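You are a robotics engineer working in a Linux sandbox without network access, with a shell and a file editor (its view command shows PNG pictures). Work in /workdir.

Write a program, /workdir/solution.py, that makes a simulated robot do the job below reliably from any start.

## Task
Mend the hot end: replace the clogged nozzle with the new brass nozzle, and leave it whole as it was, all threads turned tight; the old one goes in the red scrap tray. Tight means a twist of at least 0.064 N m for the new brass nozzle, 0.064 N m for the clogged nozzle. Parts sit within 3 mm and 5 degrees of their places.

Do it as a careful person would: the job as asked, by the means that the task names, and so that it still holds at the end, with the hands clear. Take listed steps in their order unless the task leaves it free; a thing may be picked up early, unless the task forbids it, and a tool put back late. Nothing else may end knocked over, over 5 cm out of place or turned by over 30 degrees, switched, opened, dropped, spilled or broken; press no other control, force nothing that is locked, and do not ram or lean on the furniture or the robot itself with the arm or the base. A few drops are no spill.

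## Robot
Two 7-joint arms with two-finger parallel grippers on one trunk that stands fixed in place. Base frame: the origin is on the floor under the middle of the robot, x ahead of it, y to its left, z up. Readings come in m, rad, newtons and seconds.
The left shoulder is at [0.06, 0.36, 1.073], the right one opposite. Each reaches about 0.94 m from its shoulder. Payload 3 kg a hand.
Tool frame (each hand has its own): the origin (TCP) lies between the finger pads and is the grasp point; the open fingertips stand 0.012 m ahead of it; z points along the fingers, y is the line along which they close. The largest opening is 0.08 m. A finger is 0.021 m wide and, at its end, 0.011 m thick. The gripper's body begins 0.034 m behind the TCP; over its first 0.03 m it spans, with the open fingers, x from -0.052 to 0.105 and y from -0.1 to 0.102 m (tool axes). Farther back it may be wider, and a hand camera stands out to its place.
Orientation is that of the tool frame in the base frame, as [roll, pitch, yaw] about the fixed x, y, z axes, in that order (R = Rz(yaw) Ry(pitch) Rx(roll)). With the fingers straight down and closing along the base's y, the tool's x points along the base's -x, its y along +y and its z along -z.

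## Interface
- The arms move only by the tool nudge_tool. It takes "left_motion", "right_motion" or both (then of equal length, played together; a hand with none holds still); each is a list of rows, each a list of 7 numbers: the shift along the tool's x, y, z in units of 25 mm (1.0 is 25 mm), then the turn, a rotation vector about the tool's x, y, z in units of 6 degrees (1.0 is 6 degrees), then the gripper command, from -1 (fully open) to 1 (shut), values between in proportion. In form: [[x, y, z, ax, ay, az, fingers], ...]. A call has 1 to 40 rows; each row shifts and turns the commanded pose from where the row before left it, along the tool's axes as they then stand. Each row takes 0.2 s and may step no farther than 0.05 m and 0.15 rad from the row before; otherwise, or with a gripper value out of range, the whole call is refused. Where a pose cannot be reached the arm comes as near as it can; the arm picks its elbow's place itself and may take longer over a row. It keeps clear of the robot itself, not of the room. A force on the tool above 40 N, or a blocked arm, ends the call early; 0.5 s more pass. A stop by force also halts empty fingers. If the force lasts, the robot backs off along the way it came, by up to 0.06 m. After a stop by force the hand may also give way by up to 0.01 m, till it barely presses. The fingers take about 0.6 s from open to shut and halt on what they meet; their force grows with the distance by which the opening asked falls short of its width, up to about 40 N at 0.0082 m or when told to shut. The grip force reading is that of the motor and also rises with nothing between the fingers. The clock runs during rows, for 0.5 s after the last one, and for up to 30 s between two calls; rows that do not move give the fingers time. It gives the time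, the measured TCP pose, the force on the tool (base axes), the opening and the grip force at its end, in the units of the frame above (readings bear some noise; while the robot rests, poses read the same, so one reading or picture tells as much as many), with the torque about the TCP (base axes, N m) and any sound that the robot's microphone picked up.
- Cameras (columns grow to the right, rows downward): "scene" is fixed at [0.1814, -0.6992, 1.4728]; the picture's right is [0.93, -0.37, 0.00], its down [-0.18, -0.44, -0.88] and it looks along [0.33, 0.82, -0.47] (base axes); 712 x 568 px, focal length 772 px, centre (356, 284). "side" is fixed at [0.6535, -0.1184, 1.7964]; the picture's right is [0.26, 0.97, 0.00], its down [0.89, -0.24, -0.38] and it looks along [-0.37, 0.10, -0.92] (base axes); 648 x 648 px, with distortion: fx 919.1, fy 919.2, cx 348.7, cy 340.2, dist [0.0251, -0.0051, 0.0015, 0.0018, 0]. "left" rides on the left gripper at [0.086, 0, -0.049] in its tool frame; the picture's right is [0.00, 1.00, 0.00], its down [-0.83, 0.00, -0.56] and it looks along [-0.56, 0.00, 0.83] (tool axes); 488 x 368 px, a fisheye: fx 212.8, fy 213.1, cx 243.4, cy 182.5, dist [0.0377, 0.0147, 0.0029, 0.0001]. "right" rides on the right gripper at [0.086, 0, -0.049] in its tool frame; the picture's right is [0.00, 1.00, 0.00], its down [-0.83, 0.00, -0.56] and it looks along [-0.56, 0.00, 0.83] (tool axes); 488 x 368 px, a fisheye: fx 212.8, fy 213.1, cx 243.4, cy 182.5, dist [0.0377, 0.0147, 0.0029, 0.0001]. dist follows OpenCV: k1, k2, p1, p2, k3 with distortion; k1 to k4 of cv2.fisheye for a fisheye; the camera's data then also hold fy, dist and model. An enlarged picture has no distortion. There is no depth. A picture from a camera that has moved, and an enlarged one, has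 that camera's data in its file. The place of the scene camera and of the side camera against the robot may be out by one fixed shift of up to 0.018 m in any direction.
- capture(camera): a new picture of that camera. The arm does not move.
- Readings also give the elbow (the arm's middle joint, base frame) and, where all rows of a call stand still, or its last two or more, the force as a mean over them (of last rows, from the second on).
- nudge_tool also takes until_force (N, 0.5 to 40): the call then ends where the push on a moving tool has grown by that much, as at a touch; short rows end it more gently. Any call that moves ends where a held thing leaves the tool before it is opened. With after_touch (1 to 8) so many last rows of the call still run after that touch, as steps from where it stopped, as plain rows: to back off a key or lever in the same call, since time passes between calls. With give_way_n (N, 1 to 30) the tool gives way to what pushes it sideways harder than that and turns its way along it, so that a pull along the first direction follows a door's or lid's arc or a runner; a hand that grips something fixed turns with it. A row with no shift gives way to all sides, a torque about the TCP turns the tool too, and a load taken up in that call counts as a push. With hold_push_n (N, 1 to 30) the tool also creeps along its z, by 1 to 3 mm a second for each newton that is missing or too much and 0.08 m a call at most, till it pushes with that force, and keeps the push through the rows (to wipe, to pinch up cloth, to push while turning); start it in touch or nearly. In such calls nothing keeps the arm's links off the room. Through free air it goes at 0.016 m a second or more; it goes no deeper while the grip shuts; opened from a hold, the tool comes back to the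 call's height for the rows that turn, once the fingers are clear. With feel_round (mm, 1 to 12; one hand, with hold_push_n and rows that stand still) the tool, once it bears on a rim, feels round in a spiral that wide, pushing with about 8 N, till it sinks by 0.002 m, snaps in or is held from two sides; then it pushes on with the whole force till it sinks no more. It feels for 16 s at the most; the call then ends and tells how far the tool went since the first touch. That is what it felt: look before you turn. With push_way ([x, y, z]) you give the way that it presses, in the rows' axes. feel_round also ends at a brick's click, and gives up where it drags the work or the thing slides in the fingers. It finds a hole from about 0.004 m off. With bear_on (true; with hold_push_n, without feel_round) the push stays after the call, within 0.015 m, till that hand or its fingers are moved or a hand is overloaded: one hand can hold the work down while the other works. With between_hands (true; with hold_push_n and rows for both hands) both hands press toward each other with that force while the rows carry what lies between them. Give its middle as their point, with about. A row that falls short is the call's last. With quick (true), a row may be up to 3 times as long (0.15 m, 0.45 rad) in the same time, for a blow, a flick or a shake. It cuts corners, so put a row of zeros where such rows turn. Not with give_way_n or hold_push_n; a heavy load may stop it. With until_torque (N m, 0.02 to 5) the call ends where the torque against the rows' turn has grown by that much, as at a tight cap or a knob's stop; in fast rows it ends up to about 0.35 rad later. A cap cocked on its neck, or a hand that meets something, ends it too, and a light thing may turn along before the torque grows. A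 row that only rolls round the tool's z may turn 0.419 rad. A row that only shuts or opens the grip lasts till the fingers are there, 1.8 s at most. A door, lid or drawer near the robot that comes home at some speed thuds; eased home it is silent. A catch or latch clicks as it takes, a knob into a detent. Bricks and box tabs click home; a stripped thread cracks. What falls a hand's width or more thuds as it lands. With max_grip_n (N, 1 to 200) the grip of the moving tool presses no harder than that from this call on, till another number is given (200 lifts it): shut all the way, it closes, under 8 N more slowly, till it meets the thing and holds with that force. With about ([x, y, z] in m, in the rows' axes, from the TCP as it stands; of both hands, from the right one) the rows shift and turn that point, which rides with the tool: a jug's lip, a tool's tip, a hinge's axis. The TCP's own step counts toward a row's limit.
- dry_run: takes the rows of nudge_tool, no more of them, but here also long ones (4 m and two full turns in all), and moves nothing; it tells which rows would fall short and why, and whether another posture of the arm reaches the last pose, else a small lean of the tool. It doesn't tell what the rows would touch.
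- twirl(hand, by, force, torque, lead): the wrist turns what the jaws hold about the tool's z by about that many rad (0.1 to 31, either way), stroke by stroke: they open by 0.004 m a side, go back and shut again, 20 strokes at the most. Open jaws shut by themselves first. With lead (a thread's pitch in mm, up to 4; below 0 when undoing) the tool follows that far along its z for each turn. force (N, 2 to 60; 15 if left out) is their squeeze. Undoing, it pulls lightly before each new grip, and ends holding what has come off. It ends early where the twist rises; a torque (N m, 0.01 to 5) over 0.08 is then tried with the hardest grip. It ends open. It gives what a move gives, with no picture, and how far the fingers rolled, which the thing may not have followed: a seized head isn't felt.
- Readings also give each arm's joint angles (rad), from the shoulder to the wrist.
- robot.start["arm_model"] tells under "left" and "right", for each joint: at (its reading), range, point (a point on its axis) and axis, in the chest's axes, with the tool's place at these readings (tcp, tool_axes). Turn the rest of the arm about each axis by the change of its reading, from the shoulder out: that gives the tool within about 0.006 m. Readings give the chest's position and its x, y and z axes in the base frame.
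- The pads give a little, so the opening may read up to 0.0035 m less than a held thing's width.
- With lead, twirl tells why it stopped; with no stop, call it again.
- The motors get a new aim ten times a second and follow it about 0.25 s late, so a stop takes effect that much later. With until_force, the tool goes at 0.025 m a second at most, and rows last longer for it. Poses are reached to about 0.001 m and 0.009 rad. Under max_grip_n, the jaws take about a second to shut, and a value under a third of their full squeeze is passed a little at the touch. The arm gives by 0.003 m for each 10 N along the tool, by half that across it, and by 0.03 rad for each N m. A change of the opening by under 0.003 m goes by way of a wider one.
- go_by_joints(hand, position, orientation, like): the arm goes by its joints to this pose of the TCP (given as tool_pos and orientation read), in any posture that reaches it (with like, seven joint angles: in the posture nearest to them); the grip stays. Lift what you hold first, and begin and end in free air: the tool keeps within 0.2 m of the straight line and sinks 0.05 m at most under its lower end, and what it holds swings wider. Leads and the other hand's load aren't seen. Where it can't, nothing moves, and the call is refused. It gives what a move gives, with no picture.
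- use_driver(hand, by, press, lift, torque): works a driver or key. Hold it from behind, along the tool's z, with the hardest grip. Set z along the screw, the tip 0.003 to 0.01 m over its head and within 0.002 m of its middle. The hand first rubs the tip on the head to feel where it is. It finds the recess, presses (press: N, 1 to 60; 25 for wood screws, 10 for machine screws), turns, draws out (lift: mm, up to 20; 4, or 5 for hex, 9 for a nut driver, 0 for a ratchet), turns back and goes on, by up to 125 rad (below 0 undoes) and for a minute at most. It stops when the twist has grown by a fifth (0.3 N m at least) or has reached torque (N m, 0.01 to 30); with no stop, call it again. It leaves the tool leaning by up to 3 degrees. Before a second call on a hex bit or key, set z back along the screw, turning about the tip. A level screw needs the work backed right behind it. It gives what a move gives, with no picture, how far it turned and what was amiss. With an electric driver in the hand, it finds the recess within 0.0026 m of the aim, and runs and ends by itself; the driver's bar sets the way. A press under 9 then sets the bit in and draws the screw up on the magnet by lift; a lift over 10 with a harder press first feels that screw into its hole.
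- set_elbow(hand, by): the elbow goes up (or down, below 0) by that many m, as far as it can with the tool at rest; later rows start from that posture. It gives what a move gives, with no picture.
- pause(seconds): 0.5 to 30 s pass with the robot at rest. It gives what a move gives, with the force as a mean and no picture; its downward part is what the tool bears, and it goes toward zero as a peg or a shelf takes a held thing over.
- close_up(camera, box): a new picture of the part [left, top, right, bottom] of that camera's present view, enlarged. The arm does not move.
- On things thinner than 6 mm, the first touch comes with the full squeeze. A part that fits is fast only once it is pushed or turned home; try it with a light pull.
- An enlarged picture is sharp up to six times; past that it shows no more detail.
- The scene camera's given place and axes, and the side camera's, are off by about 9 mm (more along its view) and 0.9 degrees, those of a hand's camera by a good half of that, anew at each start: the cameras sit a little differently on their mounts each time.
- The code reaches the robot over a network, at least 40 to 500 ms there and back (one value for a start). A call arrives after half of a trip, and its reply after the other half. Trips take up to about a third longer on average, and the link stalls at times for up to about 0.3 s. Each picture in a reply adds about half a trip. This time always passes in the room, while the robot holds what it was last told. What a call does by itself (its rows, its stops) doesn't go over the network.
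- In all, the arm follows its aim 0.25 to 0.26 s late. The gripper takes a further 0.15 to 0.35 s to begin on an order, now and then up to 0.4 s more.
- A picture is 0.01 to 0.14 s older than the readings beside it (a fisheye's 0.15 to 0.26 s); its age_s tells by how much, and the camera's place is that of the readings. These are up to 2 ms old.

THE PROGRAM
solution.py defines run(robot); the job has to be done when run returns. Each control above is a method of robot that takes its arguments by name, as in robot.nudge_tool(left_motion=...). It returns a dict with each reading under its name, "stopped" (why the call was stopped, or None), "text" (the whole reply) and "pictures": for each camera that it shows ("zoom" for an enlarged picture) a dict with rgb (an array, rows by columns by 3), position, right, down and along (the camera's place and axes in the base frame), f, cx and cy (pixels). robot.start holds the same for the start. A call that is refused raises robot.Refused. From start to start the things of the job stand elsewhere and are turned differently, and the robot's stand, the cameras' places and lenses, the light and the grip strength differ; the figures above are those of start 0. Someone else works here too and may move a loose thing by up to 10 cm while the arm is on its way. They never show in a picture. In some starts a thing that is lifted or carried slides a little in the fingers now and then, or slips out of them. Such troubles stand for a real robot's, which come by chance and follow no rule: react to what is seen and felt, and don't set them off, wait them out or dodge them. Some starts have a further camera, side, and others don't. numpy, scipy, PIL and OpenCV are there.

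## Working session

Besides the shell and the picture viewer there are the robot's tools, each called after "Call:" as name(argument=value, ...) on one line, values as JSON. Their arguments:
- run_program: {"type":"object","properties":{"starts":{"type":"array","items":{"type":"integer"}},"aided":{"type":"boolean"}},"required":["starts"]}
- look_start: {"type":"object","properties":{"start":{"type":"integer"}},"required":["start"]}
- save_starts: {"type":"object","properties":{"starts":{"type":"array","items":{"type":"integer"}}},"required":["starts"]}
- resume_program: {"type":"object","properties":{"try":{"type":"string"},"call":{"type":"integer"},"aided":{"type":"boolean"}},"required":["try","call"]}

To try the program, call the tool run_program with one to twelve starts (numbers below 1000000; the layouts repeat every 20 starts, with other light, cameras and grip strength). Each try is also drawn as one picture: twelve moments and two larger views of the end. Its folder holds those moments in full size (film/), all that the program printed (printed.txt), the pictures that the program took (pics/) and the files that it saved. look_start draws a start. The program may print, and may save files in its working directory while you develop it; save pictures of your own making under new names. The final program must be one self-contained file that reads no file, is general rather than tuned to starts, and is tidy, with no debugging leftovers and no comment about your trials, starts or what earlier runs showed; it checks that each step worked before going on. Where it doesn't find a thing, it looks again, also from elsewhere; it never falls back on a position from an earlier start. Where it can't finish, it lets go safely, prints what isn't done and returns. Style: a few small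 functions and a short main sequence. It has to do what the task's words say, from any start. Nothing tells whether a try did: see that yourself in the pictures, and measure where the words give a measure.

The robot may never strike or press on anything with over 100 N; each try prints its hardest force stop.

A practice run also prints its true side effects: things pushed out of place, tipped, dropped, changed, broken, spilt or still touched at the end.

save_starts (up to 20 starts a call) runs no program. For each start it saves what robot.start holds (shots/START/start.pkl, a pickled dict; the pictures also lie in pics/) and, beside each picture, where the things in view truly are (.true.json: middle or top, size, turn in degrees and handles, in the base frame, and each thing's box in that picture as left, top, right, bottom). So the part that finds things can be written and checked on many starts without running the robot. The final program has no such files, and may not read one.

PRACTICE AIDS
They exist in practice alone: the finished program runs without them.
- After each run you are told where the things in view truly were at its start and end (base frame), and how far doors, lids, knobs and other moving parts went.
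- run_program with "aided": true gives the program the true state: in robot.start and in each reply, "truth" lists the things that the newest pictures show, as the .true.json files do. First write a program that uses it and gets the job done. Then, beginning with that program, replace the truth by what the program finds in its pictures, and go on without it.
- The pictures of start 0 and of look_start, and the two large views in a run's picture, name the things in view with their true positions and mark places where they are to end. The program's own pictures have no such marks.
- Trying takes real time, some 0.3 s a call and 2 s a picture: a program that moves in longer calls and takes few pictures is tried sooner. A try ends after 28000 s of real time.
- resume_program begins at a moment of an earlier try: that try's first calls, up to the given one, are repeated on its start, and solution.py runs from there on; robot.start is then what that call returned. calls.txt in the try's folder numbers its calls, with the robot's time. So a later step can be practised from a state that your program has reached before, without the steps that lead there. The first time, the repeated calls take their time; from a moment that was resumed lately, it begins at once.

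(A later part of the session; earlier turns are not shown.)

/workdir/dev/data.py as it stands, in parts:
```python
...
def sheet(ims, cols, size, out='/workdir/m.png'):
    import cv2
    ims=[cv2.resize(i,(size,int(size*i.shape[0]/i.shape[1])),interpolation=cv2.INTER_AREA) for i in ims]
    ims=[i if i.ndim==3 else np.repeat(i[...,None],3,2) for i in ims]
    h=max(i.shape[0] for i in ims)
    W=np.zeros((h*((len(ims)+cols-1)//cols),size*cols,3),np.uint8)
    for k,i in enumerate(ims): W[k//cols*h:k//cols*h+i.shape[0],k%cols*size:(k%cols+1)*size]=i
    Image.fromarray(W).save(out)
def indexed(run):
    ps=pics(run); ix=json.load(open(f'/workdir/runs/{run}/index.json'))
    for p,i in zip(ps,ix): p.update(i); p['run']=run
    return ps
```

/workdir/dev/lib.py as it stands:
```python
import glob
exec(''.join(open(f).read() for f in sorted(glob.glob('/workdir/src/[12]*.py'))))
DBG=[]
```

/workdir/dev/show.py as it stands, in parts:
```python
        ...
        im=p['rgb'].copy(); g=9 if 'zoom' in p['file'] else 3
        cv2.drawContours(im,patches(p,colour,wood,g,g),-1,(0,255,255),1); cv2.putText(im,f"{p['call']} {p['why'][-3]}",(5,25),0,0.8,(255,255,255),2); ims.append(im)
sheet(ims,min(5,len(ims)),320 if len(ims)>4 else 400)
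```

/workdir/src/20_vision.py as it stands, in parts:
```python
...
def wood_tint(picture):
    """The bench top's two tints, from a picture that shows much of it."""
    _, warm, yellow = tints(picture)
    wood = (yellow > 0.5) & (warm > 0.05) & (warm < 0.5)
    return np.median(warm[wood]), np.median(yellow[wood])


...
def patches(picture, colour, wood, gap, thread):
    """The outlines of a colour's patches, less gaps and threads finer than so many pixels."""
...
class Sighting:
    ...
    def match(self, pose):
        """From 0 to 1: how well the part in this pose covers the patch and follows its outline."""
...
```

Call:
run_program(starts=[16,17,18,3,5,8], aided=true)

```text
start 16: the program ran to its end; ended at 1106 s after 492 calls; force stops 0; side effects: he clogged was dropped, not set down; picture: runs/023_start16/film.png
truly, at the start (base frame, m): new brass nozzle middle [0.534, 0.048, 0.913], turned -37.0 degrees; silicone sock middle [0.485, -0.04, 0.972], turned -90.0 degrees; clogged nozzle middle [0.485, -0.04, 0.976], turned -90.0 degrees; scrap top [0.554, -0.1, 0.904], turned -108.0 degrees; nozzle holder middle [0.475, 0.095, 0.907], turned -90.0 degrees; sanding block middle [0.685, 0.165, 0.914], turned -18.0 degrees; red scrap tray middle [0.554, -0.1, 0.911], turned -108.0 degrees; printed box cover middle [0.69, 0.04, 0.907], turned -99.0 degrees; sponge middle [0.71, 0.275, 0.916]; filament end middle [0.65, 0.335, 0.901], turned -90.0 degrees; printed test pin middle [0.82, 0.135, 0.925], turned -90.0 degrees; peeled brim middle [0.785, 0.026, 0.9], turned 40.0 degrees; sample tray middle [0.91, -0.14, 0.914], turned -90.0 degrees; printed fit gauge middle [0.85, 0.2, 0.914], turned -70.0 degrees
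truly, at the end (base frame, m): new brass nozzle middle [0.485, -0.04, 0.976], turned -130.0 degrees; silicone sock middle [0.538, -0.111, 0.916], turned -144.0 degrees; clogged nozzle middle [0.49, -0.071, 0.913], turned 9.0 degrees; scrap top [0.558, -0.102, 0.904], turned -109.0 degrees; red scrap tray middle [0.558, -0.102, 0.911], turned -109.0 degrees; nozzle holder middle [0.475, 0.095, 0.907], turned -90.0 degrees; printed box cover middle [0.69, 0.04, 0.907], turned -99.0 degrees; peeled brim middle [0.785, 0.026, 0.9], turned 40.0 degrees; sanding block middle [0.685, 0.165, 0.914], turned -18.0 degrees
                                                                                                                                                                                                                                                                                                                                                                                                                                                                                                                                                                                                                                                                                                                                                                                                                                                                                                                                                                                                                                                                                                                                                                                                                                                                                                        
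EVENTS 50:Setback: test drop of silicone sock ; 72:Setback: test drop of clogged nozzle ; 95:Setback: something is in the way of the clogged nozzle ; 118:Setback: something is in the way of the clogged nozzle ; 145:Setback: the fingers missed the clogged nozzle ; 167:Setback: the clogged nozzle has moved ; 183:Setback: two views of the clogged nozzle disagree ; 203:Setback: the clogged nozzle has moved ; 225:Setback: the clogged nozzle has moved ; 241:Setback: two views of the clogged nozzle disagree ; 262:Setback: the clogged nozzle has moved ; 286:Setback: test drop of new brass nozzle ; 345:Setback: something is in the way of the silicone sock ; 361:Setback: something is in the way of the silicone sock ; 378:Setback: something is in the way of the silicone sock ; 394:Setback: something is in the way of the silicone sock ; 410:Setback: something is in the way of the silicone sock ; 426:Setback: something is in the way of the silicone sock ; 442:Setback: something is in the way of the silicone sock ; 458:Setback: something is in the way of the silicone sock ; 474:Setback: something is in the way of the silicone sock ; 490:Setback: something is in the way of the silicone sock ; 492:Not done: scrap old nozzle, put sock back

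start 17: the program ran to its end; ended at 598 s after 207 calls; force stops 0; side effects: none; picture: runs/023_start17/film.png
truly, at the start (base frame, m): new brass nozzle middle [0.263, 0.043, 0.913], turned 71.0 degrees; silicone sock middle [0.335, 0.01, 0.972], turned -90.0 degrees; clogged nozzle middle [0.335, 0.01, 0.976], turned -90.0 degrees; scrap top [0.317, -0.081, 0.904], turned 171.0 degrees; sanding block middle [0.535, 0.215, 0.914], turned -18.0 degrees; sponge middle [0.56, 0.325, 0.916]; printed test pin middle [0.67, 0.185, 0.925], turned -90.0 degrees; filament end middle [0.5, 0.385, 0.901], turned -90.0 degrees; printed box cover middle [0.54, 0.09, 0.907], turned -99.0 degrees; printed fit gauge middle [0.7, 0.25, 0.914], turned -70.0 degrees; nozzle holder middle [0.325, 0.145, 0.907], turned -90.0 degrees; peeled brim middle [0.635, 0.076, 0.9], turned 40.0 degrees; bed glue tin middle [0.72, 0.36, 0.91], turned -114.0 degrees; spare build plate middle [0.59, 0.49, 0.902], turned -83.0 degrees; felt dauber middle [0.735, 0.45, 0.935], turned -90.0 degrees; glue tin lid middle [0.79, 0.3, 0.904], turned -90.0 degrees
truly, at the end (base frame, m): new brass nozzle middle [0.335, 0.01, 0.976], turned 96.0 degrees; silicone sock middle [0.335, 0.01, 0.972], turned -90.0 degrees; clogged nozzle middle [0.328, -0.078, 0.917], turned 46.0 degrees; scrap top [0.317, -0.081, 0.904], turned 171.0 degrees; red scrap tray middle [0.317, -0.081, 0.911], turned 171.0 degrees; nozzle holder middle [0.325, 0.145, 0.907], turned -90.0 degrees; printed box cover middle [0.54, 0.09, 0.907], turned -99.0 degrees; sanding block middle [0.535, 0.215, 0.914], turned -18.0 degrees; peeled brim middle [0.635, 0.076, 0.9], turned 40.0 degrees;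 sponge middle [0.56, 0.325, 0.916]; spare build plate middle [0.59, 0.49, 0.902], turned -83.0 degrees
                                                                                                                                                                                                                                                                                                                                                                                                                                                                                                                                                                                                                                                                                                                                                                                                                                                                                                                                                                                                                                                                                                                                                                                                                                                                                                                                                                                                                                                                                                                                                                                                                                                                                                                                                                                                                                                                                                                                                                                                                                                                                                                                                                                                                                                                                                                           
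EVENTS 56:Setback: test drop of silicone sock ; 77:Setback: test drop of clogged nozzle ; 104:Setback: test drop of new brass nozzle ; 167:Setback: test drop of silicone sock ; 195:Setback: the silicone sock does not go into its place ; 207:The hot end is mended.

start 18: the program ran to its end; ended at 251 s after 210 calls; force stops 0; side effects: he sock on the floor; picture: runs/023_start18/film.png
truly, at the start (base frame, m): new brass nozzle middle [0.459, 0.128, 0.913], turned 4.0 degrees; silicone sock middle [0.385, 0.06, 0.972], turned -90.0 degrees; clogged nozzle middle [0.385, 0.06, 0.976], turned -90.0 degrees; scrap top [0.471, 0.011, 0.904], turned 47.0 degrees; sanding block middle [0.585, 0.265, 0.914], turned -18.0 degrees; sponge middle [0.61, 0.375, 0.916]; nozzle holder middle [0.375, 0.195, 0.907], turned -90.0 degrees; filament end middle [0.55, 0.435, 0.901], turned -90.0 degrees; printed box cover middle [0.59, 0.14, 0.907], turned -99.0 degrees; sample tray middle [0.81, -0.04, 0.914], turned -90.0 degrees; red scrap tray middle [0.471, 0.011, 0.911], turned 47.0 degrees; printed test pin middle [0.72, 0.235, 0.925], turned -90.0 degrees; printed fit gauge middle [0.75, 0.3, 0.914], turned -70.0 degrees; spare build plate middle [0.64, 0.54, 0.902], turned -83.0 degrees; sample gear middle [0.91, -0.09, 0.91], turned -90.0 degrees; peeled brim middle [0.685, 0.126, 0.9], turned 40.0 degrees
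truly, at the end (base frame, m): new brass nozzle middle [0.459, 0.128, 0.913], turned 4.0 degrees; silicone sock middle [0.281, 0.125, 0.013], turned 126.0 degrees; clogged nozzle middle [0.385, 0.06, 0.976], turned -90.0 degrees; scrap top [0.471, 0.011, 0.904], turned 47.0 degrees; printed box cover middle [0.59, 0.14, 0.907], turned -99.0 degrees; sanding block middle [0.585, 0.265, 0.914], turned -18.0 degrees; nozzle holder middle [0.375, 0.195, 0.907], turned -90.0 degrees; red scrap tray middle [0.471, 0.011, 0.911], turned 47.0 degrees; peeled brim middle [0.685, 0.126, 0.9], turned 40.0 degrees; printed test pin middle [0.72, 0.235, 0.925], turned -90.0 degrees; sponge middle [0.61, 0.375, 0.916]; printed fit gauge middle [0.75, 0.3, 0.914], turned -70.0 degrees; filament end middle [0.55, 0.435, 0.901], turned -90.0 degrees; soaking tub middle [0.86, 0.18, 0.938], turned -90.0 degrees
                                                                                                                                                                                                                                                                                                                                                                                                                                                                                                                                                                                                                                                                                                                                                                                                                                                                                                                                                                                                                                                                                                                                                                                                                                                                                                                                                                                                                                                                                                                                                 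                                                                                                                                                                                                                                                                                                                                                                                                          
EVENTS 46:Setback: test drop of silicone sock ; 64:Setback: the silicone sock is nowhere to be seen ; 82:Setback: the silicone sock is nowhere to be seen ; 100:Setback: the silicone sock is nowhere to be seen ; 118:Setback: the silicone sock is nowhere to be seen ; 136:Setback: the silicone sock is nowhere to be seen ; 154:Setback: the silicone sock is nowhere to be seen ; 173:Setback: the silicone sock is nowhere to be seen ; 191:Setback: the silicone sock is nowhere to be seen ; 209:Setback: the silicone sock is nowhere to be seen ; 210:Not done: take sock off, unscrew old nozzle, scrap old nozzle, screw i

start 3: the program ran to its end; ended at 371 s after 214 calls; force stops 0; side effects: none; picture: runs/023_start3/film.png
truly, at the start (base frame, m): new brass nozzle middle [0.379, 0.249, 0.913], turned 97.0 degrees; silicone sock middle [0.435, 0.06, 0.972], turned -90.0 degrees; clogged nozzle middle [0.435, 0.06, 0.976], turned -90.0 degrees; scrap top [0.435, -0.09, 0.904], turned -90.0 degrees; sanding block middle [0.635, 0.265, 0.914], turned -18.0 degrees; sponge middle [0.66, 0.375, 0.916]; filament end middle [0.6, 0.435, 0.901], turned -90.0 degrees; printed test pin middle [0.77, 0.235, 0.925], turned -90.0 degrees; printed box cover middle [0.64, 0.14, 0.907], turned -99.0 degrees; printed fit gauge middle [0.8, 0.3, 0.914], turned -70.0 degrees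; nozzle holder middle [0.425, 0.195, 0.907], turned -90.0 degrees; bed glue tin middle [0.82, 0.41, 0.91], turned -114.0 degrees; red scrap tray middle [0.435, -0.09, 0.911], turned -90.0 degrees; peeled brim middle [0.735, 0.126, 0.9], turned 40.0 degrees; spare build plate middle [0.69, 0.54, 0.902], turned -83.0 degrees; felt dauber middle [0.835, 0.5, 0.935], turned -90.0 degrees
truly, at the end (base frame, m): new brass nozzle middle [0.586, 0.349, 0.907], turned -119.0 degrees; silicone sock middle [0.535, 0.06, 0.912], turned -90.0 degrees; clogged nozzle middle [0.439, -0.088, 0.911], turned 165.0 degrees; scrap top [0.435, -0.091, 0.904], turned -90.0 degrees; nozzle holder middle [0.425, 0.195, 0.907], turned -90.0 degrees; sanding block middle [0.635, 0.265, 0.914], turned -18.0 degrees; printed box cover middle [0.64, 0.14, 0.907], turned -99.0 degrees; sponge middle [0.66, 0.375, 0.916]; filament end middle [0.6, 0.435, 0.901], turned -90.0 degrees; printed test pin middle [0.77, 0.235, 0.925], turned -90.0 degrees; peeled brim middle [0.735, 0.126, 0.9], turned 40.0 degrees; printed fit gauge middle [0.8, 0.3, 0.914], turned -70.0 degrees; red scrap tray middle [0.435, -0.091, 0.911], turned -90.0 degrees; bed glue tin middle [0.82, 0.41, 0.91], turned -114.0 degrees; spare build plate middle [0.69, 0.54, 0.902], turned -83.0 degrees
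                                                                                                                                                                                                                                                                                                                                                                                                                                                                                                                                                                                                                                                                                                                                                                                                                                                                                                                                                                                                                                                                                                                                                                                                                                                                                                                                                                    
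EVENTS 49:Setback: test drop of silicone sock ; 71:Setback: test drop of clogged nozzle ; 135:Setback: test drop of new brass nozzle ; 155:Setback: the new brass nozzle slipped out of the fingers ; 162:Setback: it found no way there; nothing moved ; 164:Setback: it found no way there; nothing moved ; 166:Setback: it found no way there; nothing moved ; 168:Setback: it found no way there; nothing moved ; 170:Setback: it found no way there; nothing moved ; 172:Setback: it found no way there; nothing moved ; 174:Setback: it found no way there; nothing moved ; 176:Setback: it found no way there; nothing moved ; 178:Setback: it found no way there; nothing moved ; 180:Setback: it found no way there; nothing moved ; 182:Setback: it found no way there; nothing moved ; 184:Setback: it found no way there; nothing moved ; 186:Setback: it found no way there; nothing moved ; 188:Setback: it found no way there; nothing moved ; 190:Setback: it found no way there; nothing moved ; 192:Setback: it found no way there; nothing moved ; 194:Setback: it found no way there; nothing moved ; 196:Setback: it found no way there; nothing moved ; 196:Not done: screw in new nozzle, put sock back

start 5: the program ran to its end; ended at 785 s after 397 calls; force stops 0; side effects: none; picture: runs/023_start5/film.png
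truly, at the start (base frame, m): new brass nozzle middle [0.522, 0.294, 0.913], turned -108.0 degrees; silicone sock middle [0.435, 0.11, 0.972], turned -90.0 degrees; clogged nozzle middle [0.435, 0.11, 0.976], turned -90.0 degrees; scrap top [0.435, -0.04, 0.904], turned -90.0 degrees; red scrap tray middle [0.435, -0.04, 0.911], turned -90.0 degrees; sponge middle [0.66, 0.425, 0.916]; sanding block middle [0.635, 0.315, 0.914], turned -18.0 degrees; nozzle holder middle [0.425, 0.245, 0.907], turned -90.0 degrees; spare build plate middle [0.69, 0.59, 0.902], turned -83.0 degrees; printed box cover middle [0.64, 0.19, 0.907], turned -99.0 degrees
truly, at the end (base frame, m): new brass nozzle middle [0.506, 0.198, 0.907], turned 165.0 degrees; silicone sock middle [0.509, 0.058, 0.913], turned 113.0 degrees; clogged nozzle middle [0.452, -0.04, 0.911], turned -87.0 degrees; scrap top [0.435, -0.04, 0.904], turned -90.0 degrees; nozzle holder middle [0.425, 0.245, 0.907], turned -90.0 degrees; printed box cover middle [0.64, 0.19, 0.907], turned -99.0 degrees; sanding block middle [0.635, 0.315, 0.914], turned -18.0 degrees; peeled brim middle [0.735, 0.176, 0.9], turned 40.0 degrees; red scrap tray middle [0.435, -0.04, 0.911], turned -90.0 degrees; printed test pin middle [0.77, 0.285, 0.925], turned -90.0 degrees; sponge middle [0.66, 0.425, 0.916]; filament end middle [0.6, 0.485, 0.901], turned -90.0 degrees; printed fit gauge middle [0.8, 0.35, 0.914], turned -70.0 degrees
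                                                                                                                                                                                                                                                                                                                                                                                                                                                                                                                                                                                                                                                                                                                                                                                                                                                                                                                                                                                                                                                                                                                                                                                                                                                                                                                                                                                                                                                                                                                                                                                                                                                                                                                                                                                                           
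EVENTS 48:Setback: test drop of silicone sock ; 79:Setback: test drop of clogged nozzle ; 143:Setback: test drop of new brass nozzle ; 170:Setback: the new brass nozzle had to be laid better first ; 198:Setback: the new brass nozzle had to be laid better first ; 225:Setback: the new brass nozzle had to be laid better first ; 255:Setback: the new brass nozzle had to be laid better first ; 283:Setback: the new brass nozzle had to be laid better first ; 311:Setback: the new brass nozzle had to be laid better first ; 338:Setback: the new brass nozzle had to be laid better first ; 368:Setback: the new brass nozzle had to be laid better first ; 395:Setback: the new brass nozzle had to be laid better first ; 397:Not done: screw in new nozzle, put sock back

start 8: the program ran to its end; ended at 954 s after 646 calls; force stops 0; side effects: he clogged was dropped, not set down; picture: runs/023_start8/film.png
truly, at the start (base frame, m): new brass nozzle middle [0.389, -0.178, 0.913], turned -59.0 degrees; silicone sock middle [0.385, -0.04, 0.972], turned -90.0 degrees; clogged nozzle middle [0.385, -0.04, 0.976], turned -90.0 degrees; scrap top [0.468, -0.054, 0.904], turned -178.0 degrees; sanding block middle [0.585, 0.165, 0.914], turned -18.0 degrees; printed box cover middle [0.59, 0.04, 0.907], turned -99.0 degrees; nozzle holder middle [0.375, 0.095, 0.907], turned -90.0 degrees; printed test pin middle [0.72, 0.135, 0.925], turned -90.0 degrees; red scrap tray middle [0.468, -0.054, 0.911], turned -178.0 degrees; peeled brim middle [0.685, 0.026, 0.9], turned 40.0 degrees; sponge middle [0.61, 0.275, 0.916]; printed fit gauge middle [0.75, 0.2, 0.914], turned -70.0 degrees; filament end middle [0.549, 0.335, 0.901], turned -90.0 degrees; soaking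 tub middle [0.86, 0.08, 0.938], turned -90.0 degrees; bed glue tin middle [0.77, 0.31, 0.91], turned -114.0 degrees
truly, at the end (base frame, m): new brass nozzle middle [0.385, -0.04, 0.976], turned -146.0 degrees; silicone sock middle [0.435, -0.5, 0.017], turned 111.0 degrees; clogged nozzle middle [0.407, -0.059, 0.913], turned -29.0 degrees; scrap top [0.47, -0.054, 0.904], turned -179.0 degrees; printed box cover middle [0.59, 0.04, 0.907], turned -99.0 degrees; sanding block middle [0.585, 0.165, 0.914], turned -18.0 degrees; nozzle holder middle [0.375, 0.095, 0.907], turned -90.0 degrees; red scrap tray middle [0.47, -0.054, 0.911], turned -179.0 degrees; peeled brim middle [0.685, 0.026, 0.9], turned 40.0 degrees; printed test pin middle [0.72, 0.135, 0.925], turned -90.0 degrees; sponge middle [0.61, 0.275, 0.916]; printed fit gauge middle [0.75, 0.2, 0.914], turned -70.0 degrees; filament end middle [0.549, 0.335, 0.901], turned -90.0 degrees; soaking tub middle [0.86, 0.08, 0.938], turned -90.0 degrees
                                                                                                                                                                                                                                                                                                                                                                                                                                                                                                                                                                                                                                                                                                                                                                                                                                                                                                                                                                                                                                                                                                                                                                                                                                                              
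EVENTS 51:Setback: test drop of silicone sock ; 73:Setback: test drop of clogged nozzle ; 110:Setback: the clogged nozzle is nowhere to be seen ; 147:Setback: the clogged nozzle is nowhere to be seen ; 184:Setback: the clogged nozzle is nowhere to be seen ; 228:Setback: the clogged nozzle is nowhere to be seen ; 264:Setback: the clogged nozzle is nowhere to be seen ; 297:Setback: the clogged nozzle is nowhere to be seen ; 334:Setback: the clogged nozzle is nowhere to be seen ; 372:Setback: the clogged nozzle is nowhere to be seen ; 406:Setback: the clogged nozzle is nowhere to be seen ; 429:Setback: test drop of new brass nozzle ; 448:Setback: the new brass nozzle slipped out of the fingers ; 515:Setback: test drop of silicone sock ; 531:Setback: the silicone sock is nowhere to be seen ; 547:Setback: the silicone sock is nowhere to be seen ; 561:Setback: the silicone sock is nowhere to be seen ; 575:Setback: the silicone sock is nowhere to be seen ; 589:Setback: the silicone sock is nowhere to be seen ; 603:Setback: the silicone sock is nowhere to be seen ; 617:Setback: the silicone sock is nowhere to be seen ; 631:Setback: the silicone sock is nowhere to be seen ; 645:Setback: the silicone sock is nowhere to be seen ; 646:Not done: scrap old nozzle, put sock back
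```

```bash
cd /workdir; cat > dev/log.sh <<'E'
#!/bin/sh
# log.sh RUN lo hi
grep -a -v -E '^ *$' /workdir/runs/$1/printed.txt | awk -v lo=$2 -v hi=$3 '{ if (match($0,/^ *\[?[0-9]+/)) { s=substr($0,RSTART,RLENGTH); gsub(/[^0-9]/,"",s); n=s+0 } if (n>=lo && n<=hi && $1!="EVENTS") print }' | sed -E "s/\{'max_grip_n': ([0-9]+)\}/g\1/; s/ +/ /g; s/ nudge//" | cut -c1-${4:-170}
E
chmod +x dev/log.sh; dev/log.sh 023_start3 133 166; echo; dev/log.sh 023_start5 143 200
```

```text
133 305.1 [0.3797 0.2483 1.0196] yaw -0 lean 0 w 0.0129 hold [-0.1 -0. 7.2] true [ 0.7 -0.3 5.6] tilt 0 
134 306.8 [0.4118 0.1422 1.0255] yaw -0 lean -0 w 0.0129 hold [-0.1 -0. 7.2] true [ 0.8 -0.2 5.5] tilt 1 
135 308.4 [0.4118 0.1422 1.0255] yaw -0 lean -1 w 0.0399 g200 heard: thud
DROPPED new brass nozzle 0.5638257030241256 -0.008731189359867567
Setback: test drop of new brass nozzle
136 310.1 [0.4147 0.1441 1.15 ] yaw 0 lean 0 w 0.0399 
 [138] rest1 new brass nozzle q 0.80 [0.4108 0.1126 0.9103] tilt 102 head -70 yaw -66.5 err [-0.2 0.6 2.3] (true tilt 78 yaw 138.0)
139 313.5 [0.409 0.1109 1.0138] yaw 27 lean -0 w 0.0399 
142 316.8 [0.41 0.1136 1.012 ] yaw -53 lean -0 w 0.0399 
 [144] rest2 new brass nozzle q 0.82 [0.4119 0.1125 0.9069] tilt 76 head -77 yaw -77.5 err [ 0.9 0.5 -1.1] (true tilt 78 yaw 138.0)
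146 320.7 [0.41 0.1136 1.0119] yaw -53 lean -0 w 0.0254 g200 
147 322.9 [0.4118 0.1116 1.0137] yaw -77 lean -20 w 0.0254 
148 324.2 [0.4127 0.1129 0.9463] yaw -76 lean -20 w 0.0254 
 [149] fit new brass nozzle q 0.63 [0.4115 0.1124 0.9068] tilt 76 head -77 yaw -81.4 err [ 0.5 0.4 -1.2] (true tilt 78 yaw 138.0)
150 326.1 [0.4119 0.1133 0.9168] yaw -77 lean -20 w 0.0254 {'until_force': 3} 
151 327.3 [0.4117 0.1123 0.9163] yaw -77 lean -20 w 0.0254 
 [152] fit new brass nozzle q 0.45 [0.4115 0.1128 0.9063] tilt 76 head -77 yaw -81.4 err [ 0.5 0.8 -1.7] (true tilt 78 yaw 138.0)
153 329.2 [0.4118 0.1125 0.9165] yaw -77 lean -20 w 0.0124 g30 
154 331.4 [0.4126 0.1111 1.0158] yaw -77 lean -20 w 0.0124 hold [3.3 0. 9.1] true [ 3.6 -0.4 7. ] tilt 78 
155 333.7 [0.4244 0.0848 1.0243] yaw -35 lean -9 w 0.0 hold [3.3 0. 9.1] true [ 26.6 218.6 114.2] tilt 90 heard: thud | stopped in row 9 (right hand): the held thing left
Setback: the new brass nozzle slipped out of the fingers
156 335.9 [0.4234 0.0856 1.1497] yaw -0 lean -0 w 0.0 
 [160] rest1 new brass nozzle q 0.83 [0.5814 0.3417 0.9128] tilt 83 head 160 yaw 160.3 err [-4.6 -7.3 5.8] (true tilt 90 yaw -119.0)
161 340.9 [0.5318 0.2636 1.0536] yaw 110 lean -0 w 0.0 right hand out of reach, approached as far as the arm can: row 16 (row 16: the arm is stretched; short by 0.012 m a
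162 342.1 [0.532 0.261 1.0623] yaw 110 lean -0 w 0.0 right hand out of reach, approached as far as the arm can: row 1 (row 1: joint 3 at its end (1 is at the shoulder); s
Setback: it found no way there; nothing moved
163 343.0 [0.5317 0.2611 1.0627] yaw 109 lean -0 w 0.0 right hand out of reach, approached as far as the arm can: row 1 (row 1: the arm is stretched; short by 0.008 m and
164 344.1 [0.5304 0.2598 1.0696] yaw 109 lean -0 w 0.0 right hand out of reach, approached as far as the arm can: row 1 (row 1: joint 3 at its end (1 is at the shoulder);
Setback: it found no way there; nothing moved
165 344.9 [0.5305 0.2597 1.0696] yaw 108 lean -0 w 0.0 right hand out of reach, approached as far as the arm can: row 1 (row 1: joint 3 at its end (1 is at the shoulder);
166 345.8 [0.5303 0.2595 1.0718] yaw 108 lean -0 w 0.0 right hand out of reach, approached as far as the arm can: row 1 (row 1: the arm is stretched; short by 0.028 m and
Setback: it found no way there; nothing moved

143 354.8 [0.443 0.1299 1.0262] yaw -135 lean 5 w 0.0396 g200 heard: thud
DROPPED new brass nozzle 0.89365625382112 0.08558471876809867
Setback: test drop of new brass nozzle
144 359.6 [0.4446 0.1296 1.147 ] yaw -0 lean 0 w 0.0396 
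 [146] rest1 new brass nozzle q 0.81 [0.4476 0.1873 0.9073] tilt 84 head -81 yaw -81.6 err [ 0.6 -0.7 0.3] (true tilt 93 yaw -174.0)
147 363.5 [0.4493 0.188 1.0122] yaw -7 lean 0 w 0.0396 
150 367.2 [0.4462 0.1862 1.0158] yaw -87 lean 0 w 0.0396 
 [152] rest2 new brass nozzle q 0.76 [0.4474 0.1878 0.9076] tilt 92 head -78 yaw -77.8 err [ 0.4 -0.2 0.6] (true tilt 93 yaw -174.0)
154 371.8 [0.4462 0.1862 1.0158] yaw -87 lean 0 w 0.0256 g200 
155 373.4 [0.4471 0.1879 1.0145] yaw -78 lean -10 w 0.0256 
156 374.9 [0.4468 0.1891 0.9447] yaw -78 lean -10 w 0.0256 
 [157] fit new brass nozzle q 0.50 [0.4478 0.1879 0.9076] tilt 92 head -78 yaw -77.8 err [ 0.8 -0.1 0.6] (true tilt 93 yaw -174.0)
158 377.0 [0.4464 0.1869 0.9171] yaw -78 lean -10 w 0.0256 {'until_force': 3} 
159 378.2 [0.4478 0.1875 0.9173] yaw -78 lean -10 w 0.0256 
160 379.4 [0.4475 0.1879 0.9168] yaw -78 lean -10 w 0.0256 
 [161] fit new brass nozzle q 0.24 [0.4487 0.1873 0.9084] tilt 92 head -78 yaw -77.8 err [ 1.7 -0.7 1.4] (true tilt 93 yaw -174.0)
162 382.0 [0.4475 0.1879 0.9169] yaw -78 lean -10 w 0.0127 g30 
163 384.3 [0.4489 0.1883 1.0163] yaw -78 lean -10 w 0.0127 hold [ 1.6 -0. 9.2] true [1.3 0. 9.2] tilt 93 
164 387.7 [0.4347 0.1076 1.0315] yaw -0 lean 0 w 0.0127 hold [ 1.6 -0. 9.2] true [0.7 0.4 9.5] tilt 104 
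167 392.4 [0.5111 0.1975 1.0163] yaw -105 lean -10 w 0.0127 hold [ 1.6 -0. 9.2] true [1.1 0. 9.2] tilt 94 
168 394.0 [0.509 0.1943 0.9351] yaw -105 lean -10 w 0.0127 hold [ 1.6 -0. 9.2] true [ 1.5 0.1 10. ] tilt 94 
169 395.7 [0.5101 0.1939 0.9168] yaw -105 lean -10 w 0.0127 {'until_force': 3} hold [ 1.6 -0. 9.2] true [0.8 0.1 9.8] tilt 92 stopped in row 3 (left hand): the force on t
170 397.3 [0.5101 0.1938 0.9168] yaw -105 lean -10 w 0.0244 g200 
Setback: the new brass nozzle had to be laid better first
171 399.5 [0.5105 0.196 1.0124] yaw -105 lean -10 w 0.0244 
172 403.8 [0.5103 0.1936 1.1504] yaw -0 lean 0 w 0.0244 
 [174] rest1 new brass nozzle q 0.81 [0.51 0.1932 0.9078] tilt 82 head -107 yaw -108.5 err [ 1. -0.8 0.8] (true tilt 90 yaw 165.0)
175 410.0 [0.5117 0.1943 1.0126] yaw -126 lean 0 w 0.0244 
178 413.6 [0.5092 0.1922 1.0145] yaw 153 lean 0 w 0.0244 
 [180] rest2 new brass nozzle q 0.86 [0.5102 0.1943 0.9081] tilt 90 head -105 yaw -104.8 err [1.2 0.3 1.1] (true tilt 90 yaw 165.0)
182 418.2 [0.5092 0.1922 1.0144] yaw 153 lean 0 w 0.0259 g200 
183 422.1 [0.5102 0.195 1.0123] yaw -105 lean 0 w 0.0259 
184 423.5 [0.5128 0.1945 0.9469] yaw -105 lean 0 w 0.0259 
 [185] fit new brass nozzle q 0.81 [0.5102 0.1948 0.9078] tilt 90 head -105 yaw -104.9 err [1.2 0.8 0.8] (true tilt 90 yaw 165.0)
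186 425.7 [0.5092 0.1957 0.9138] yaw -105 lean 0 w 0.0259 {'until_force': 3} 
187 426.9 [0.5094 0.1929 0.9145] yaw -105 lean 0 w 0.0259 
188 428.1 [0.5101 0.1939 0.9157] yaw -105 lean -1 w 0.0259 
 [189] fit new brass nozzle q 0.60 [0.5101 0.1951 0.9076] tilt 90 head -105 yaw -104.9 err [1.1 1.1 0.6] (true tilt 90 yaw 165.0)
190 430.4 [0.5106 0.1944 0.9155] yaw -105 lean -1 w 0.0127 g30 
191 432.6 [0.5085 0.1945 1.0161] yaw -105 lean -1 w 0.0127 hold [-0.1 -0. 7.4] true [-0.5 -0.4 9.1] tilt 90 
192 436.7 [0.4364 0.1087 1.0298] yaw -0 lean -0 w 0.0127 hold [-0.1 -0. 7.4] true [-0.6 0.3 8.8] tilt 90 
195 441.1 [0.5062 0.2004 1.0153] yaw -104 lean 0 w 0.0127 hold [-0.1 -0. 7.4] true [-0.4 -0.1 9.3] tilt 91 
196 442.7 [0.5038 0.2005 0.9313] yaw -105 lean 0 w 0.0127 hold [-0.1 -0. 7.4] true [-0.5 0.3 8.3] tilt 91 
197 444.4 [0.5048 0.1998 0.9155] yaw -105 lean -0 w 0.0127 {'until_force': 3} hold [-0.1 -0. 7.4] true [0.3 0.2 8.5] tilt 90 stopped in row 3 (left hand): the force on th
198 445.8 [0.5047 0.1998 0.9154] yaw -105 lean -0 w 0.0246 g200 
Setback: the new brass nozzle had to be laid better first
199 448.0 [0.5059 0.1999 1.0117] yaw -105 lean -0 w 0.0246 
200 452.1 [0.5042 0.2007 1.1496] yaw -0 lean 0 w 0.0246 
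```

```bash
cd /workdir/runs; for r in */; do grep -a -B3 "the held thing left" $r/printed.txt 2>/dev/null | sed -E "s/\{'max_grip_n': ([0-9]+)\}/g\1/; s/ +/ /g; s/ nudge//" | cut -c1-200 | sed "s|^|${r%/} |"; done; ../dev/log.sh 023_start18 40 47; ../dev/log.sh 023_start8 510 516
```

```text
016_start1  352.7 [0.426 0.0602 0.9195] w 0.0447 gf 0.0 
016_start1  355.1 [0.4261 0.0597 0.9192] w 0.0258 gf 22.6 
016_start1  356.6 [0.4255 0.0607 1.0301] w 0.0258 gf 22.5 in-hand [-0.5 -0.3 7.1] tilt 0 
016_start1  358.6 [0.4051 0.0608 1.0299] w 0.0001 gf 14.1 in-hand [ 8.8 8.8 118. ] tilt 0 heard: thud | stopped in row 8 (left hand): the held thing left the tool
021_start3  63 156.7 [0.4357 0.0595 0.989 ] yaw -85 lean 0 w 0.0207 
021_start3  64 215.4 twirl [0.435 0.0589 0.9961] yaw -84 lean 0 w 0.0126 {'by': -31, 'force': 25, 'lead': -1.0} fingers rolled: -12.566 | strokes: 5 | stopped: it has come off its thread and is still held
021_start3  65 216.8 [0.4358 0.0584 1.0229] yaw -84 lean 0 w 0.0126 hold [ 0.5 0. 10. ] true [0.6 0.2 9.9] tilt 1 
021_start3  66 222.0 [ 0.4373 -0.0258 1.0276] yaw 119 lean 0 w 0.0001 hold [ 0.5 0. 10. ] true [-29.4 34.6 120.5] tilt 90 heard: thud | stopped in row 23 (right hand): the held thing left the tool
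021_start6  [131] fit silicone sock q 0.95 [ 0.5484 -0.0393 0.9112] tilt 0 head -46 yaw 164.9 err [-0.6 0.7 -0.8] (true tilt 0 yaw 75.0)
021_start6 132 416.8 [ 0.5486 -0.0391 0.9175] yaw 164 lean 0 w 0.0255 g30 
021_start6 134 419.1 [ 0.5479 -0.0389 1.0185] yaw 164 lean 0 w 0.0255 hold [-0.1 0. 6.4] true [0.1 0.1 5.5] tilt 0 
021_start6 135 423.1 [ 0.4694 -0.0405 1.0185] yaw 49 lean 0 w 0.0 hold [-0.1 0. 6.4] true [ 36.3 -96. 106.6] tilt 0 stopped in row 18 (right hand): the held thing left the tool
022_start17  98 292.2 [ 0.4138 -0.0669 0.9152] yaw 173 lean -10 w 0.0335 
022_start17  99 293.6 [ 0.4149 -0.0672 0.9142] yaw 173 lean -10 w 0.0335 
022_start17  [100] fit clogged nozzle q 0.23 [ 0.414 -0.0673 0.9066] tilt 89 head -142 yaw -142.0 err [ 0. -0.3 -0.4] (true tilt 90 yaw -52.0)
022_start17 101 296.8 [ 0.4149 -0.0672 0.9141] yaw 173 lean -10 w 0.0128 g30 stopped in row 1 (right hand): the held thing left the tool
023_start3  [152] fit new brass nozzle q 0.45 [0.4115 0.1128 0.9063] tilt 76 head -77 yaw -81.4 err [ 0.5 0.8 -1.7] (true tilt 78 yaw 138.0)
023_start3 153 329.2 [0.4118 0.1125 0.9165] yaw -77 lean -20 w 0.0124 g30 
023_start3 154 331.4 [0.4126 0.1111 1.0158] yaw -77 lean -20 w 0.0124 hold [3.3 0. 9.1] true [ 3.6 -0.4 7. ] tilt 78 
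023_start3 155 333.7 [0.4244 0.0848 1.0243] yaw -35 lean -9 w 0.0 hold [3.3 0. 9.1] true [ 26.6 218.6 114.2] tilt 90 heard: thud | stopped in row 9 (right hand): the held thing left the tool
023_start8 444 594.2 [ 0.3105 -0.1861 0.9143] yaw -39 lean -0 w 0.0257 {'until_force': 3} 
023_start8  [445] fit new brass nozzle q 0.40 [ 0.3147 -0.1897 0.9069] tilt 90 head 141 yaw 141.0 err [ 1.7 0.3 -0.1] (true tilt 90 yaw -129.0)
023_start8 446 596.2 [ 0.3105 -0.1861 0.9145] yaw -39 lean -0 w 0.0126 g30 
023_start8 448 599.9 [ 0.3108 -0.1856 1.0603] yaw -39 lean 0 w 0.0004 hold [-4.9 -0. 8.1] true [ -4.8 1. 153.3] tilt 90 heard: thud | stopped in row 11 (left hand): the held thing left the tool
 40 61.5 [0.3852 0.0594 0.9783] yaw 0 lean 0 w 0.0377 {'until_force': 3} 
 [41] fit silicone sock q 0.94 [0.3855 0.0594 0.972 ] tilt 0 head 0 yaw 0.3 err [ 0.5 -0.6 -0. ] (true tilt 0 yaw -90.0)
 42 63.8 [0.3853 0.0596 0.9787] yaw 0 lean 0 w 0.0255 g30 heard: pop
 44 65.9 [0.3858 0.0606 1.0197] yaw 0 lean -0 w 0.0255 hold [-0.2 -0. 6.8] true [0.8 0.4 6.7] tilt 0 
 45 67.5 [0.3647 0.0289 1.0254] yaw 0 lean 4 w 0.0255 hold [-0.2 -0. 6.8] true [0.2 0.1 6.4] tilt 4 
 46 69.2 [0.3647 0.0289 1.0254] yaw 0 lean 4 w 0.0396 g200 heard: thud, thud, thud
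DROPPED silicone sock 0.3144067896469461 0.07865921498794859
Setback: test drop of silicone sock
 47 71.1 [0.3853 0.0582 1.1523] yaw 0 lean 0 w 0.0396 heard: thud
 [510] fit silicone sock q 0.72 [ 0.3681 -0.0982 0.9133] tilt 90 head 0 yaw 0.3 err [ 1.1 -0.2 0.3] (true tilt 90 yaw -89.0)
511 810.4 [ 0.3678 -0.0984 0.9226] yaw 90 lean -20 w 0.0238 g30 
512 812.5 [ 0.3675 -0.1011 1.0245] yaw 90 lean -20 w 0.0238 hold [2.8 0. 8.8] true [3.1 0.5 9. ] tilt 90 
513 814.8 [ 0.3844 -0.0441 1.0247] yaw 91 lean 2 w 0.0235 hold [2.8 0. 8.8] true [ 3.5 -0.6 10.9] tilt 90 
514 816.0 [ 0.3839 -0.0469 1.0252] yaw 90 lean 2 w 0.0235 hold [2.8 0. 8.8] true [ 3.7 -0.1 10.4] tilt 90 
515 817.5 [ 0.3839 -0.0469 1.0252] yaw 90 lean 2 w 0.0393 g200 heard: thud
DROPPED silicone sock 0.8846564600260683 0.04256434161760342
Setback: test drop of silicone sock
516 825.9 [ 0.3853 -0.0474 1.1523] yaw 0 lean 0 w 0.0393 heard: thud, thud, thud
```

```bash
cd /workdir/dev; cat > show2.py <<'E'
import sys
from data import *
from lib import *
ims=[]
for spec in sys.argv[1:]:
    run,colour,calls=spec.split(':'); calls=[int(c) for c in calls.split(',')]
    ps=indexed(run); wood=wood_tint([p for p in ps if 'zoom' not in p['file'] and p['call']<30][-1])
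    for p in ps:
        if p['call'] in calls:
            im=p['rgb'].copy(); g=9 if 'zoom' in p['file'] else 3
            cv2.drawContours(im,patches(p,colour,wood,g,g),-1,(0,255,255),1); cv2.putText(im,f"{p['call']} {p['why'][-3]}",(5,25),0,0.8,(255,255,255),2); ims.append(im)
sheet(ims,min(5,len(ims)),320 if len(ims)>4 else 400)
E
./log.sh 023_start16 73 146 140; ./log.sh 023_start16 330 362 140;  ./log.sh 023_start8 74 92 140
```

```text
 73 258.1 [ 0.5623 -0.104 1.1501] yaw 0 lean -0 w 0.0406 
 [75] rest1 scrap tray q 0.80 [ 0.556 -0.1017 0.9081] tilt 0 head -101 yaw 72.7 err [ 2. -0.7 -2.9] (true tilt 0 yaw -108.0)
 76 260.4 [ 0.5622 -0.104 1.15 ] yaw 0 lean -0 w 0.0406 
 [78] rest1 clogged nozzle q 0.52 [ 0.4931 -0.0791 0.9164] tilt 117 head -135 yaw -133.8 err [ 0.1 -1.1 3.4] (true tilt 90 yaw -44.0)
 79 264.7 [ 0.4932 -0.0804 1.1494] yaw 0 lean -0 w 0.0406 
 [81] rest1 clogged nozzle q 0.63 [ 0.4935 -0.0787 0.9133] tilt 124 head -126 yaw -124.1 err [ 0.5 -0.7 0.3] (true tilt 90 yaw -44.0)
 82 271.7 [ 0.4927 -0.0773 1.0121] yaw 115 lean -0 w 0.0406 
 85 276.0 [ 0.4936 -0.078 1.0108] yaw -165 lean -0 w 0.0406 
 [87] rest2 clogged nozzle q 0.25 [ 0.4924 -0.0787 0.912 ] tilt 96 head -133 yaw -131.8 err [-0.6 -0.7 -1. ] (true tilt 90 yaw -44.0)
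 89 280.9 [ 0.4937 -0.078 1.0108] yaw -165 lean -0 w 0.0335 g200 
 90 282.3 [ 0.4934 -0.0781 1.0156] yaw -165 lean -0 w 0.0335 
 91 291.2 [ 0.4936 -0.0791 1.0166] yaw -63 lean 36 w 0.0335 
 92 293.2 [ 0.4929 -0.0787 1.0158] yaw -88 lean 40 w 0.0335 
 93 294.8 [ 0.4919 -0.0763 0.9513] yaw -88 lean 40 w 0.0335 
 [94] fit clogged nozzle q 0.64 [ 0.4929 -0.0783 0.912 ] tilt 96 head -133 yaw -131.8 err [-0.1 -0.3 -1. ] (true tilt 90 yaw -44.0)
 95 297.1 [ 0.4928 -0.0792 0.937 ] yaw -88 lean 40 w 0.0335 {'until_force': 3} stopped in row 3 (right hand): the force on the tool changed 
Setback: something is in the way of the clogged nozzle
 96 299.3 [ 0.4934 -0.0808 1.0153] yaw -88 lean 40 w 0.0335 
 97 304.1 [ 0.5558 -0.0997 1.1507] yaw -0 lean -0 w 0.0335 
 [99] rest1 scrap tray q 0.70 [ 0.5568 -0.1019 0.909 ] tilt 0 head -76 yaw 72.8 err [ 2.8 -0.9 -2. ] (true tilt 0 yaw -108.0)
100 306.8 [ 0.4923 -0.0785 1.1498] yaw -0 lean -0 w 0.0335 
 [102] rest1 clogged nozzle q 0.65 [ 0.4933 -0.0785 0.9135] tilt 124 head -126 yaw -124.3 err [ 0.3 -0.5 0.5] (true tilt 90 yaw -44.0)
103 310.5 [ 0.4934 -0.0783 1.1484] yaw -0 lean -0 w 0.0335 
 [105] rest1 clogged nozzle q 0.64 [ 0.4936 -0.0784 0.9128] tilt 122 head -127 yaw -124.8 err [ 0.6 -0.4 -0.2] (true tilt 90 yaw -44.0)
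106 314.7 [ 0.4944 -0.0812 1.0123] yaw 20 lean 0 w 0.0335 
109 318.9 [ 0.4918 -0.0766 1.0127] yaw 100 lean 0 w 0.0335 
 [111] rest2 clogged nozzle q 0.22 [ 0.4924 -0.0787 0.9134] tilt 90 head -131 yaw -131.5 err [-0.6 -0.7 0.4] (true tilt 90 yaw -44.0)
113 323.8 [ 0.4918 -0.0766 1.0127] yaw 100 lean 0 w 0.0335 g200 
114 325.2 [ 0.4917 -0.0765 1.0225] yaw 100 lean 0 w 0.0335 
115 327.3 [ 0.4928 -0.0781 1.023 ] yaw 93 lean -30 w 0.0335 
116 328.9 [ 0.4919 -0.0801 0.9536] yaw 94 lean -30 w 0.0335 
 [117] fit clogged nozzle q 0.02 [ 0.4879 -0.0829 0.905 ] tilt 90 head -131 yaw -131.5 err [-5.1 -4.9 -8. ] (true tilt 90 yaw -44.0)
118 331.2 [ 0.4924 -0.0779 0.9365] yaw 93 lean -30 w 0.0335 {'until_force': 3} stopped in row 3 (right hand): the force on the tool changed 
Setback: something is in the way of the clogged nozzle
119 333.4 [ 0.4929 -0.079 1.0225] yaw 93 lean -30 w 0.0335 
120 338.0 [ 0.5565 -0.1009 1.1503] yaw 0 lean -0 w 0.0335 
 [122] rest1 scrap tray q 0.72 [ 0.5582 -0.1028 0.9086] tilt 0 head -77 yaw 72.6 err [ 2.2 -1.8 -2.4] (true tilt 0 yaw -108.0)
123 340.5 [ 0.4922 -0.0759 1.1513] yaw 0 lean 0 w 0.0335 
 [125] rest1 clogged nozzle q 0.67 [ 0.4937 -0.0783 0.9127] tilt 123 head -127 yaw -124.8 err [ 0.7 -0.3 -0.3] (true tilt 90 yaw -44.0)
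126 343.9 [ 0.4942 -0.079 1.1486] yaw -0 lean 0 w 0.0335 
 [128] rest1 clogged nozzle q 0.66 [ 0.4934 -0.0783 0.9136] tilt 125 head -126 yaw -101.0 err [ 0.4 -0.3 0.6] (true tilt 90 yaw -44.0)
129 348.5 [ 0.493 -0.0781 1.0118] yaw 47 lean 0 w 0.0335 
132 352.7 [ 0.4931 -0.0801 1.013 ] yaw 127 lean -0 w 0.0335 
 [134] rest2 clogged nozzle q 0.22 [ 0.4937 -0.0798 0.9133] tilt 89 head -123 yaw -122.5 err [ 0.7 -1.8 0.3] (true tilt 90 yaw -44.0)
136 357.9 [ 0.4931 -0.0801 1.013 ] yaw 127 lean -0 w 0.0373 g200 
137 359.2 [ 0.4928 -0.0801 1.0226] yaw 127 lean -0 w 0.0373 
138 361.6 [ 0.4946 -0.08 1.023 ] yaw 118 lean -30 w 0.0373 
139 363.3 [ 0.4934 -0.0814 0.9556] yaw 118 lean -30 w 0.0373 
 [140] fit clogged nozzle q 0.03 [ 0.4957 -0.0788 0.9132] tilt 89 head -123 yaw -122.8 err [ 2.7 -0.8 0.2] (true tilt 90 yaw -44.0)
141 366.2 [ 0.4936 -0.0788 0.9242] yaw 118 lean -30 w 0.0373 {'until_force': 3} stopped in row 4 (right hand): the force on the tool changed
142 367.6 [ 0.4937 -0.0795 0.9255] yaw 118 lean -30 w 0.0373 
 [143] fit clogged nozzle q 0.02 [ 0.5007 -0.0749 0.9156] tilt 89 head -123 yaw -122.8 err [7.7 3.1 2.6] (true tilt 90 yaw -44.0)
144 370.8 [ 0.4955 -0.082 0.9288] yaw 117 lean -30 w 0.0001 g30 
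145 373.2 [ 0.4957 -0.0823 0.9292] yaw 117 lean -30 w 0.0371 g200 
Setback: the fingers missed the clogged nozzle
146 375.6 [ 0.4934 -0.0794 1.0185] yaw 117 lean -30 w 0.0371 
330 833.8 [ 0.4846 -0.0406 1.0114] yaw 126 lean 1 w 0.0305 
331 838.3 [ 0.5326 -0.1101 1.1495] yaw -0 lean -0 w 0.0305 
 [333] rest1 silicone sock q 0.62 [ 0.5416 -0.1128 0.9102] tilt 0 head -128 yaw 37.5 err [ 2.6 -0.8 -5.8] (true tilt 0 yaw -143.0)
334 842.9 [ 0.5426 -0.1131 1.0131] yaw 88 lean 0 w 0.0305 
337 847.0 [ 0.5413 -0.1118 1.0111] yaw 169 lean 0 w 0.0305 
 [339] rest2 silicone sock q 0.41 [ 0.5379 -0.1125 0.9158] tilt 0 head -147 yaw 36.2 err [-1.1 -0.5 -0.2] (true tilt 0 yaw -143.0)
 [339] fit silicone sock q 0.41 [ 0.538 -0.1125 0.9158] tilt 0 head -146 yaw 36.2 err [-1. -0.5 -0.2] (true tilt 0 yaw -143.0)
341 850.5 [ 0.5414 -0.1118 1.0112] yaw 169 lean 0 w 0.0387 g200 
342 852.9 [ 0.5384 -0.1144 1.0111] yaw 126 lean 0 w 0.0387 
343 854.5 [ 0.5363 -0.111 0.9527] yaw 126 lean 0 w 0.0387 
 [344] fit silicone sock q 0.53 [ 0.5383 -0.1126 0.9156] tilt 0 head -146 yaw 36.2 err [-0.7 -0.6 -0.4] (true tilt 0 yaw -143.0)
345 856.8 [ 0.5376 -0.113 0.934 ] yaw 126 lean -0 w 0.0387 {'until_force': 3} stopped in row 3 (right hand): the force on the tool changed b
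Setback: something is in the way of the silicone sock
346 859.0 [ 0.5375 -0.1124 1.0107] yaw 126 lean -0 w 0.0387 
347 863.7 [ 0.5375 -0.1114 1.1513] yaw 0 lean -0 w 0.0387 
 [349] rest1 silicone sock q 0.63 [ 0.5423 -0.1126 0.9097] tilt 0 head -124 yaw 37.6 err [ 3.3 -0.6 -6.3] (true tilt 0 yaw -143.0)
350 869.4 [ 0.5428 -0.1139 1.0121] yaw 133 lean -0 w 0.0387 
353 873.6 [ 0.5426 -0.1127 1.0125] yaw -147 lean -0 w 0.0387 
 [355] rest2 silicone sock q 0.73 [ 0.539 -0.1124 0.9163] tilt 0 head 40 yaw 36.6 err [-0. -0.4 0.3] (true tilt 0 yaw -143.0)
 [355] fit silicone sock q 0.74 [ 0.5389 -0.1124 0.9163] tilt 1 head 39 yaw 36.6 err [-0.1 -0.4 0.3] (true tilt 0 yaw -143.0)
357 876.7 [ 0.5426 -0.1127 1.0125] yaw -147 lean -0 w 0.0387 g200 
358 880.9 [ 0.5385 -0.1127 1.0142] yaw 127 lean -20 w 0.0387 
359 882.5 [ 0.5386 -0.1123 0.9559] yaw 127 lean -20 w 0.0387 
 [360] fit silicone sock q 0.40 [ 0.539 -0.1125 0.916 ] tilt 1 head 39 yaw 36.6 err [ 0. -0.5 -0. ] (true tilt 0 yaw -143.0)
361 885.0 [ 0.5386 -0.1124 0.933 ] yaw 127 lean -20 w 0.0384 {'until_force': 3} stopped in row 3 (right hand): the force on the tool changed
Setback: something is in the way of the silicone sock
362 887.2 [ 0.5388 -0.1118 1.0153] yaw 127 lean -20 w 0.0383 
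 74 226.1 [ 0.4743 -0.0574 1.1502] yaw 0 lean 0 w 0.0403 
 [76] rest1 scrap tray q 0.80 [ 0.4712 -0.0537 0.9092] tilt 0 head -3 yaw 1.0 err [ 1.2 0.3 -1.8] (true tilt 0 yaw -179.0)
 77 227.7 [ 0.4744 -0.0572 1.1503] yaw 0 lean 0 w 0.0403 
 [79] rest1 clogged nozzle q 0.01 [ 0.4081 -0.076 0.9129] tilt 0 head 0 yaw -0.0 err [ 1.1 -17. -0.1] (true tilt 90 yaw -29.0)
 [80] rest1 clogged nozzle q 0.01 [0.5691 0.1234 0.9118] tilt 0 head 0 yaw -0.0 err [162.1 182.4 -1.2] (true tilt 90 yaw -29.0)
 [81] rest1 clogged nozzle q 0.07 [0.7204 0.1281 0.9151] tilt 0 head 0 yaw -0.0 err [313.4 187.1 2.1] (true tilt 90 yaw -29.0)
 84 234.8 [0.3247 0.0999 1.1481] yaw 34 lean -0 w 0.0403 
 [86] rest1 clogged nozzle q 0.04 [ 0.4012 -0.0358 0.9118] tilt 0 head 0 yaw -0.0 err [-5.8 23.2 -1.2] (true tilt 90 yaw -29.0)
 [87] rest1 clogged nozzle q 0.01 [0.5524 0.138 0.9122] tilt 0 head 0 yaw -0.0 err [145.4 197. -0.8] (true tilt 90 yaw -29.0)
 91 241.3 [ 0.327 -0.1777 1.1509] yaw -34 lean 0 w 0.0403 
```

```bash
cd /workdir/dev; python3 show2.py 023_start16:soot:77,78,83,84,86,94,117 023_start16:blue:336,344 023_start8:soot:78,79,85,86,92,93
```

```text
(no output)
```

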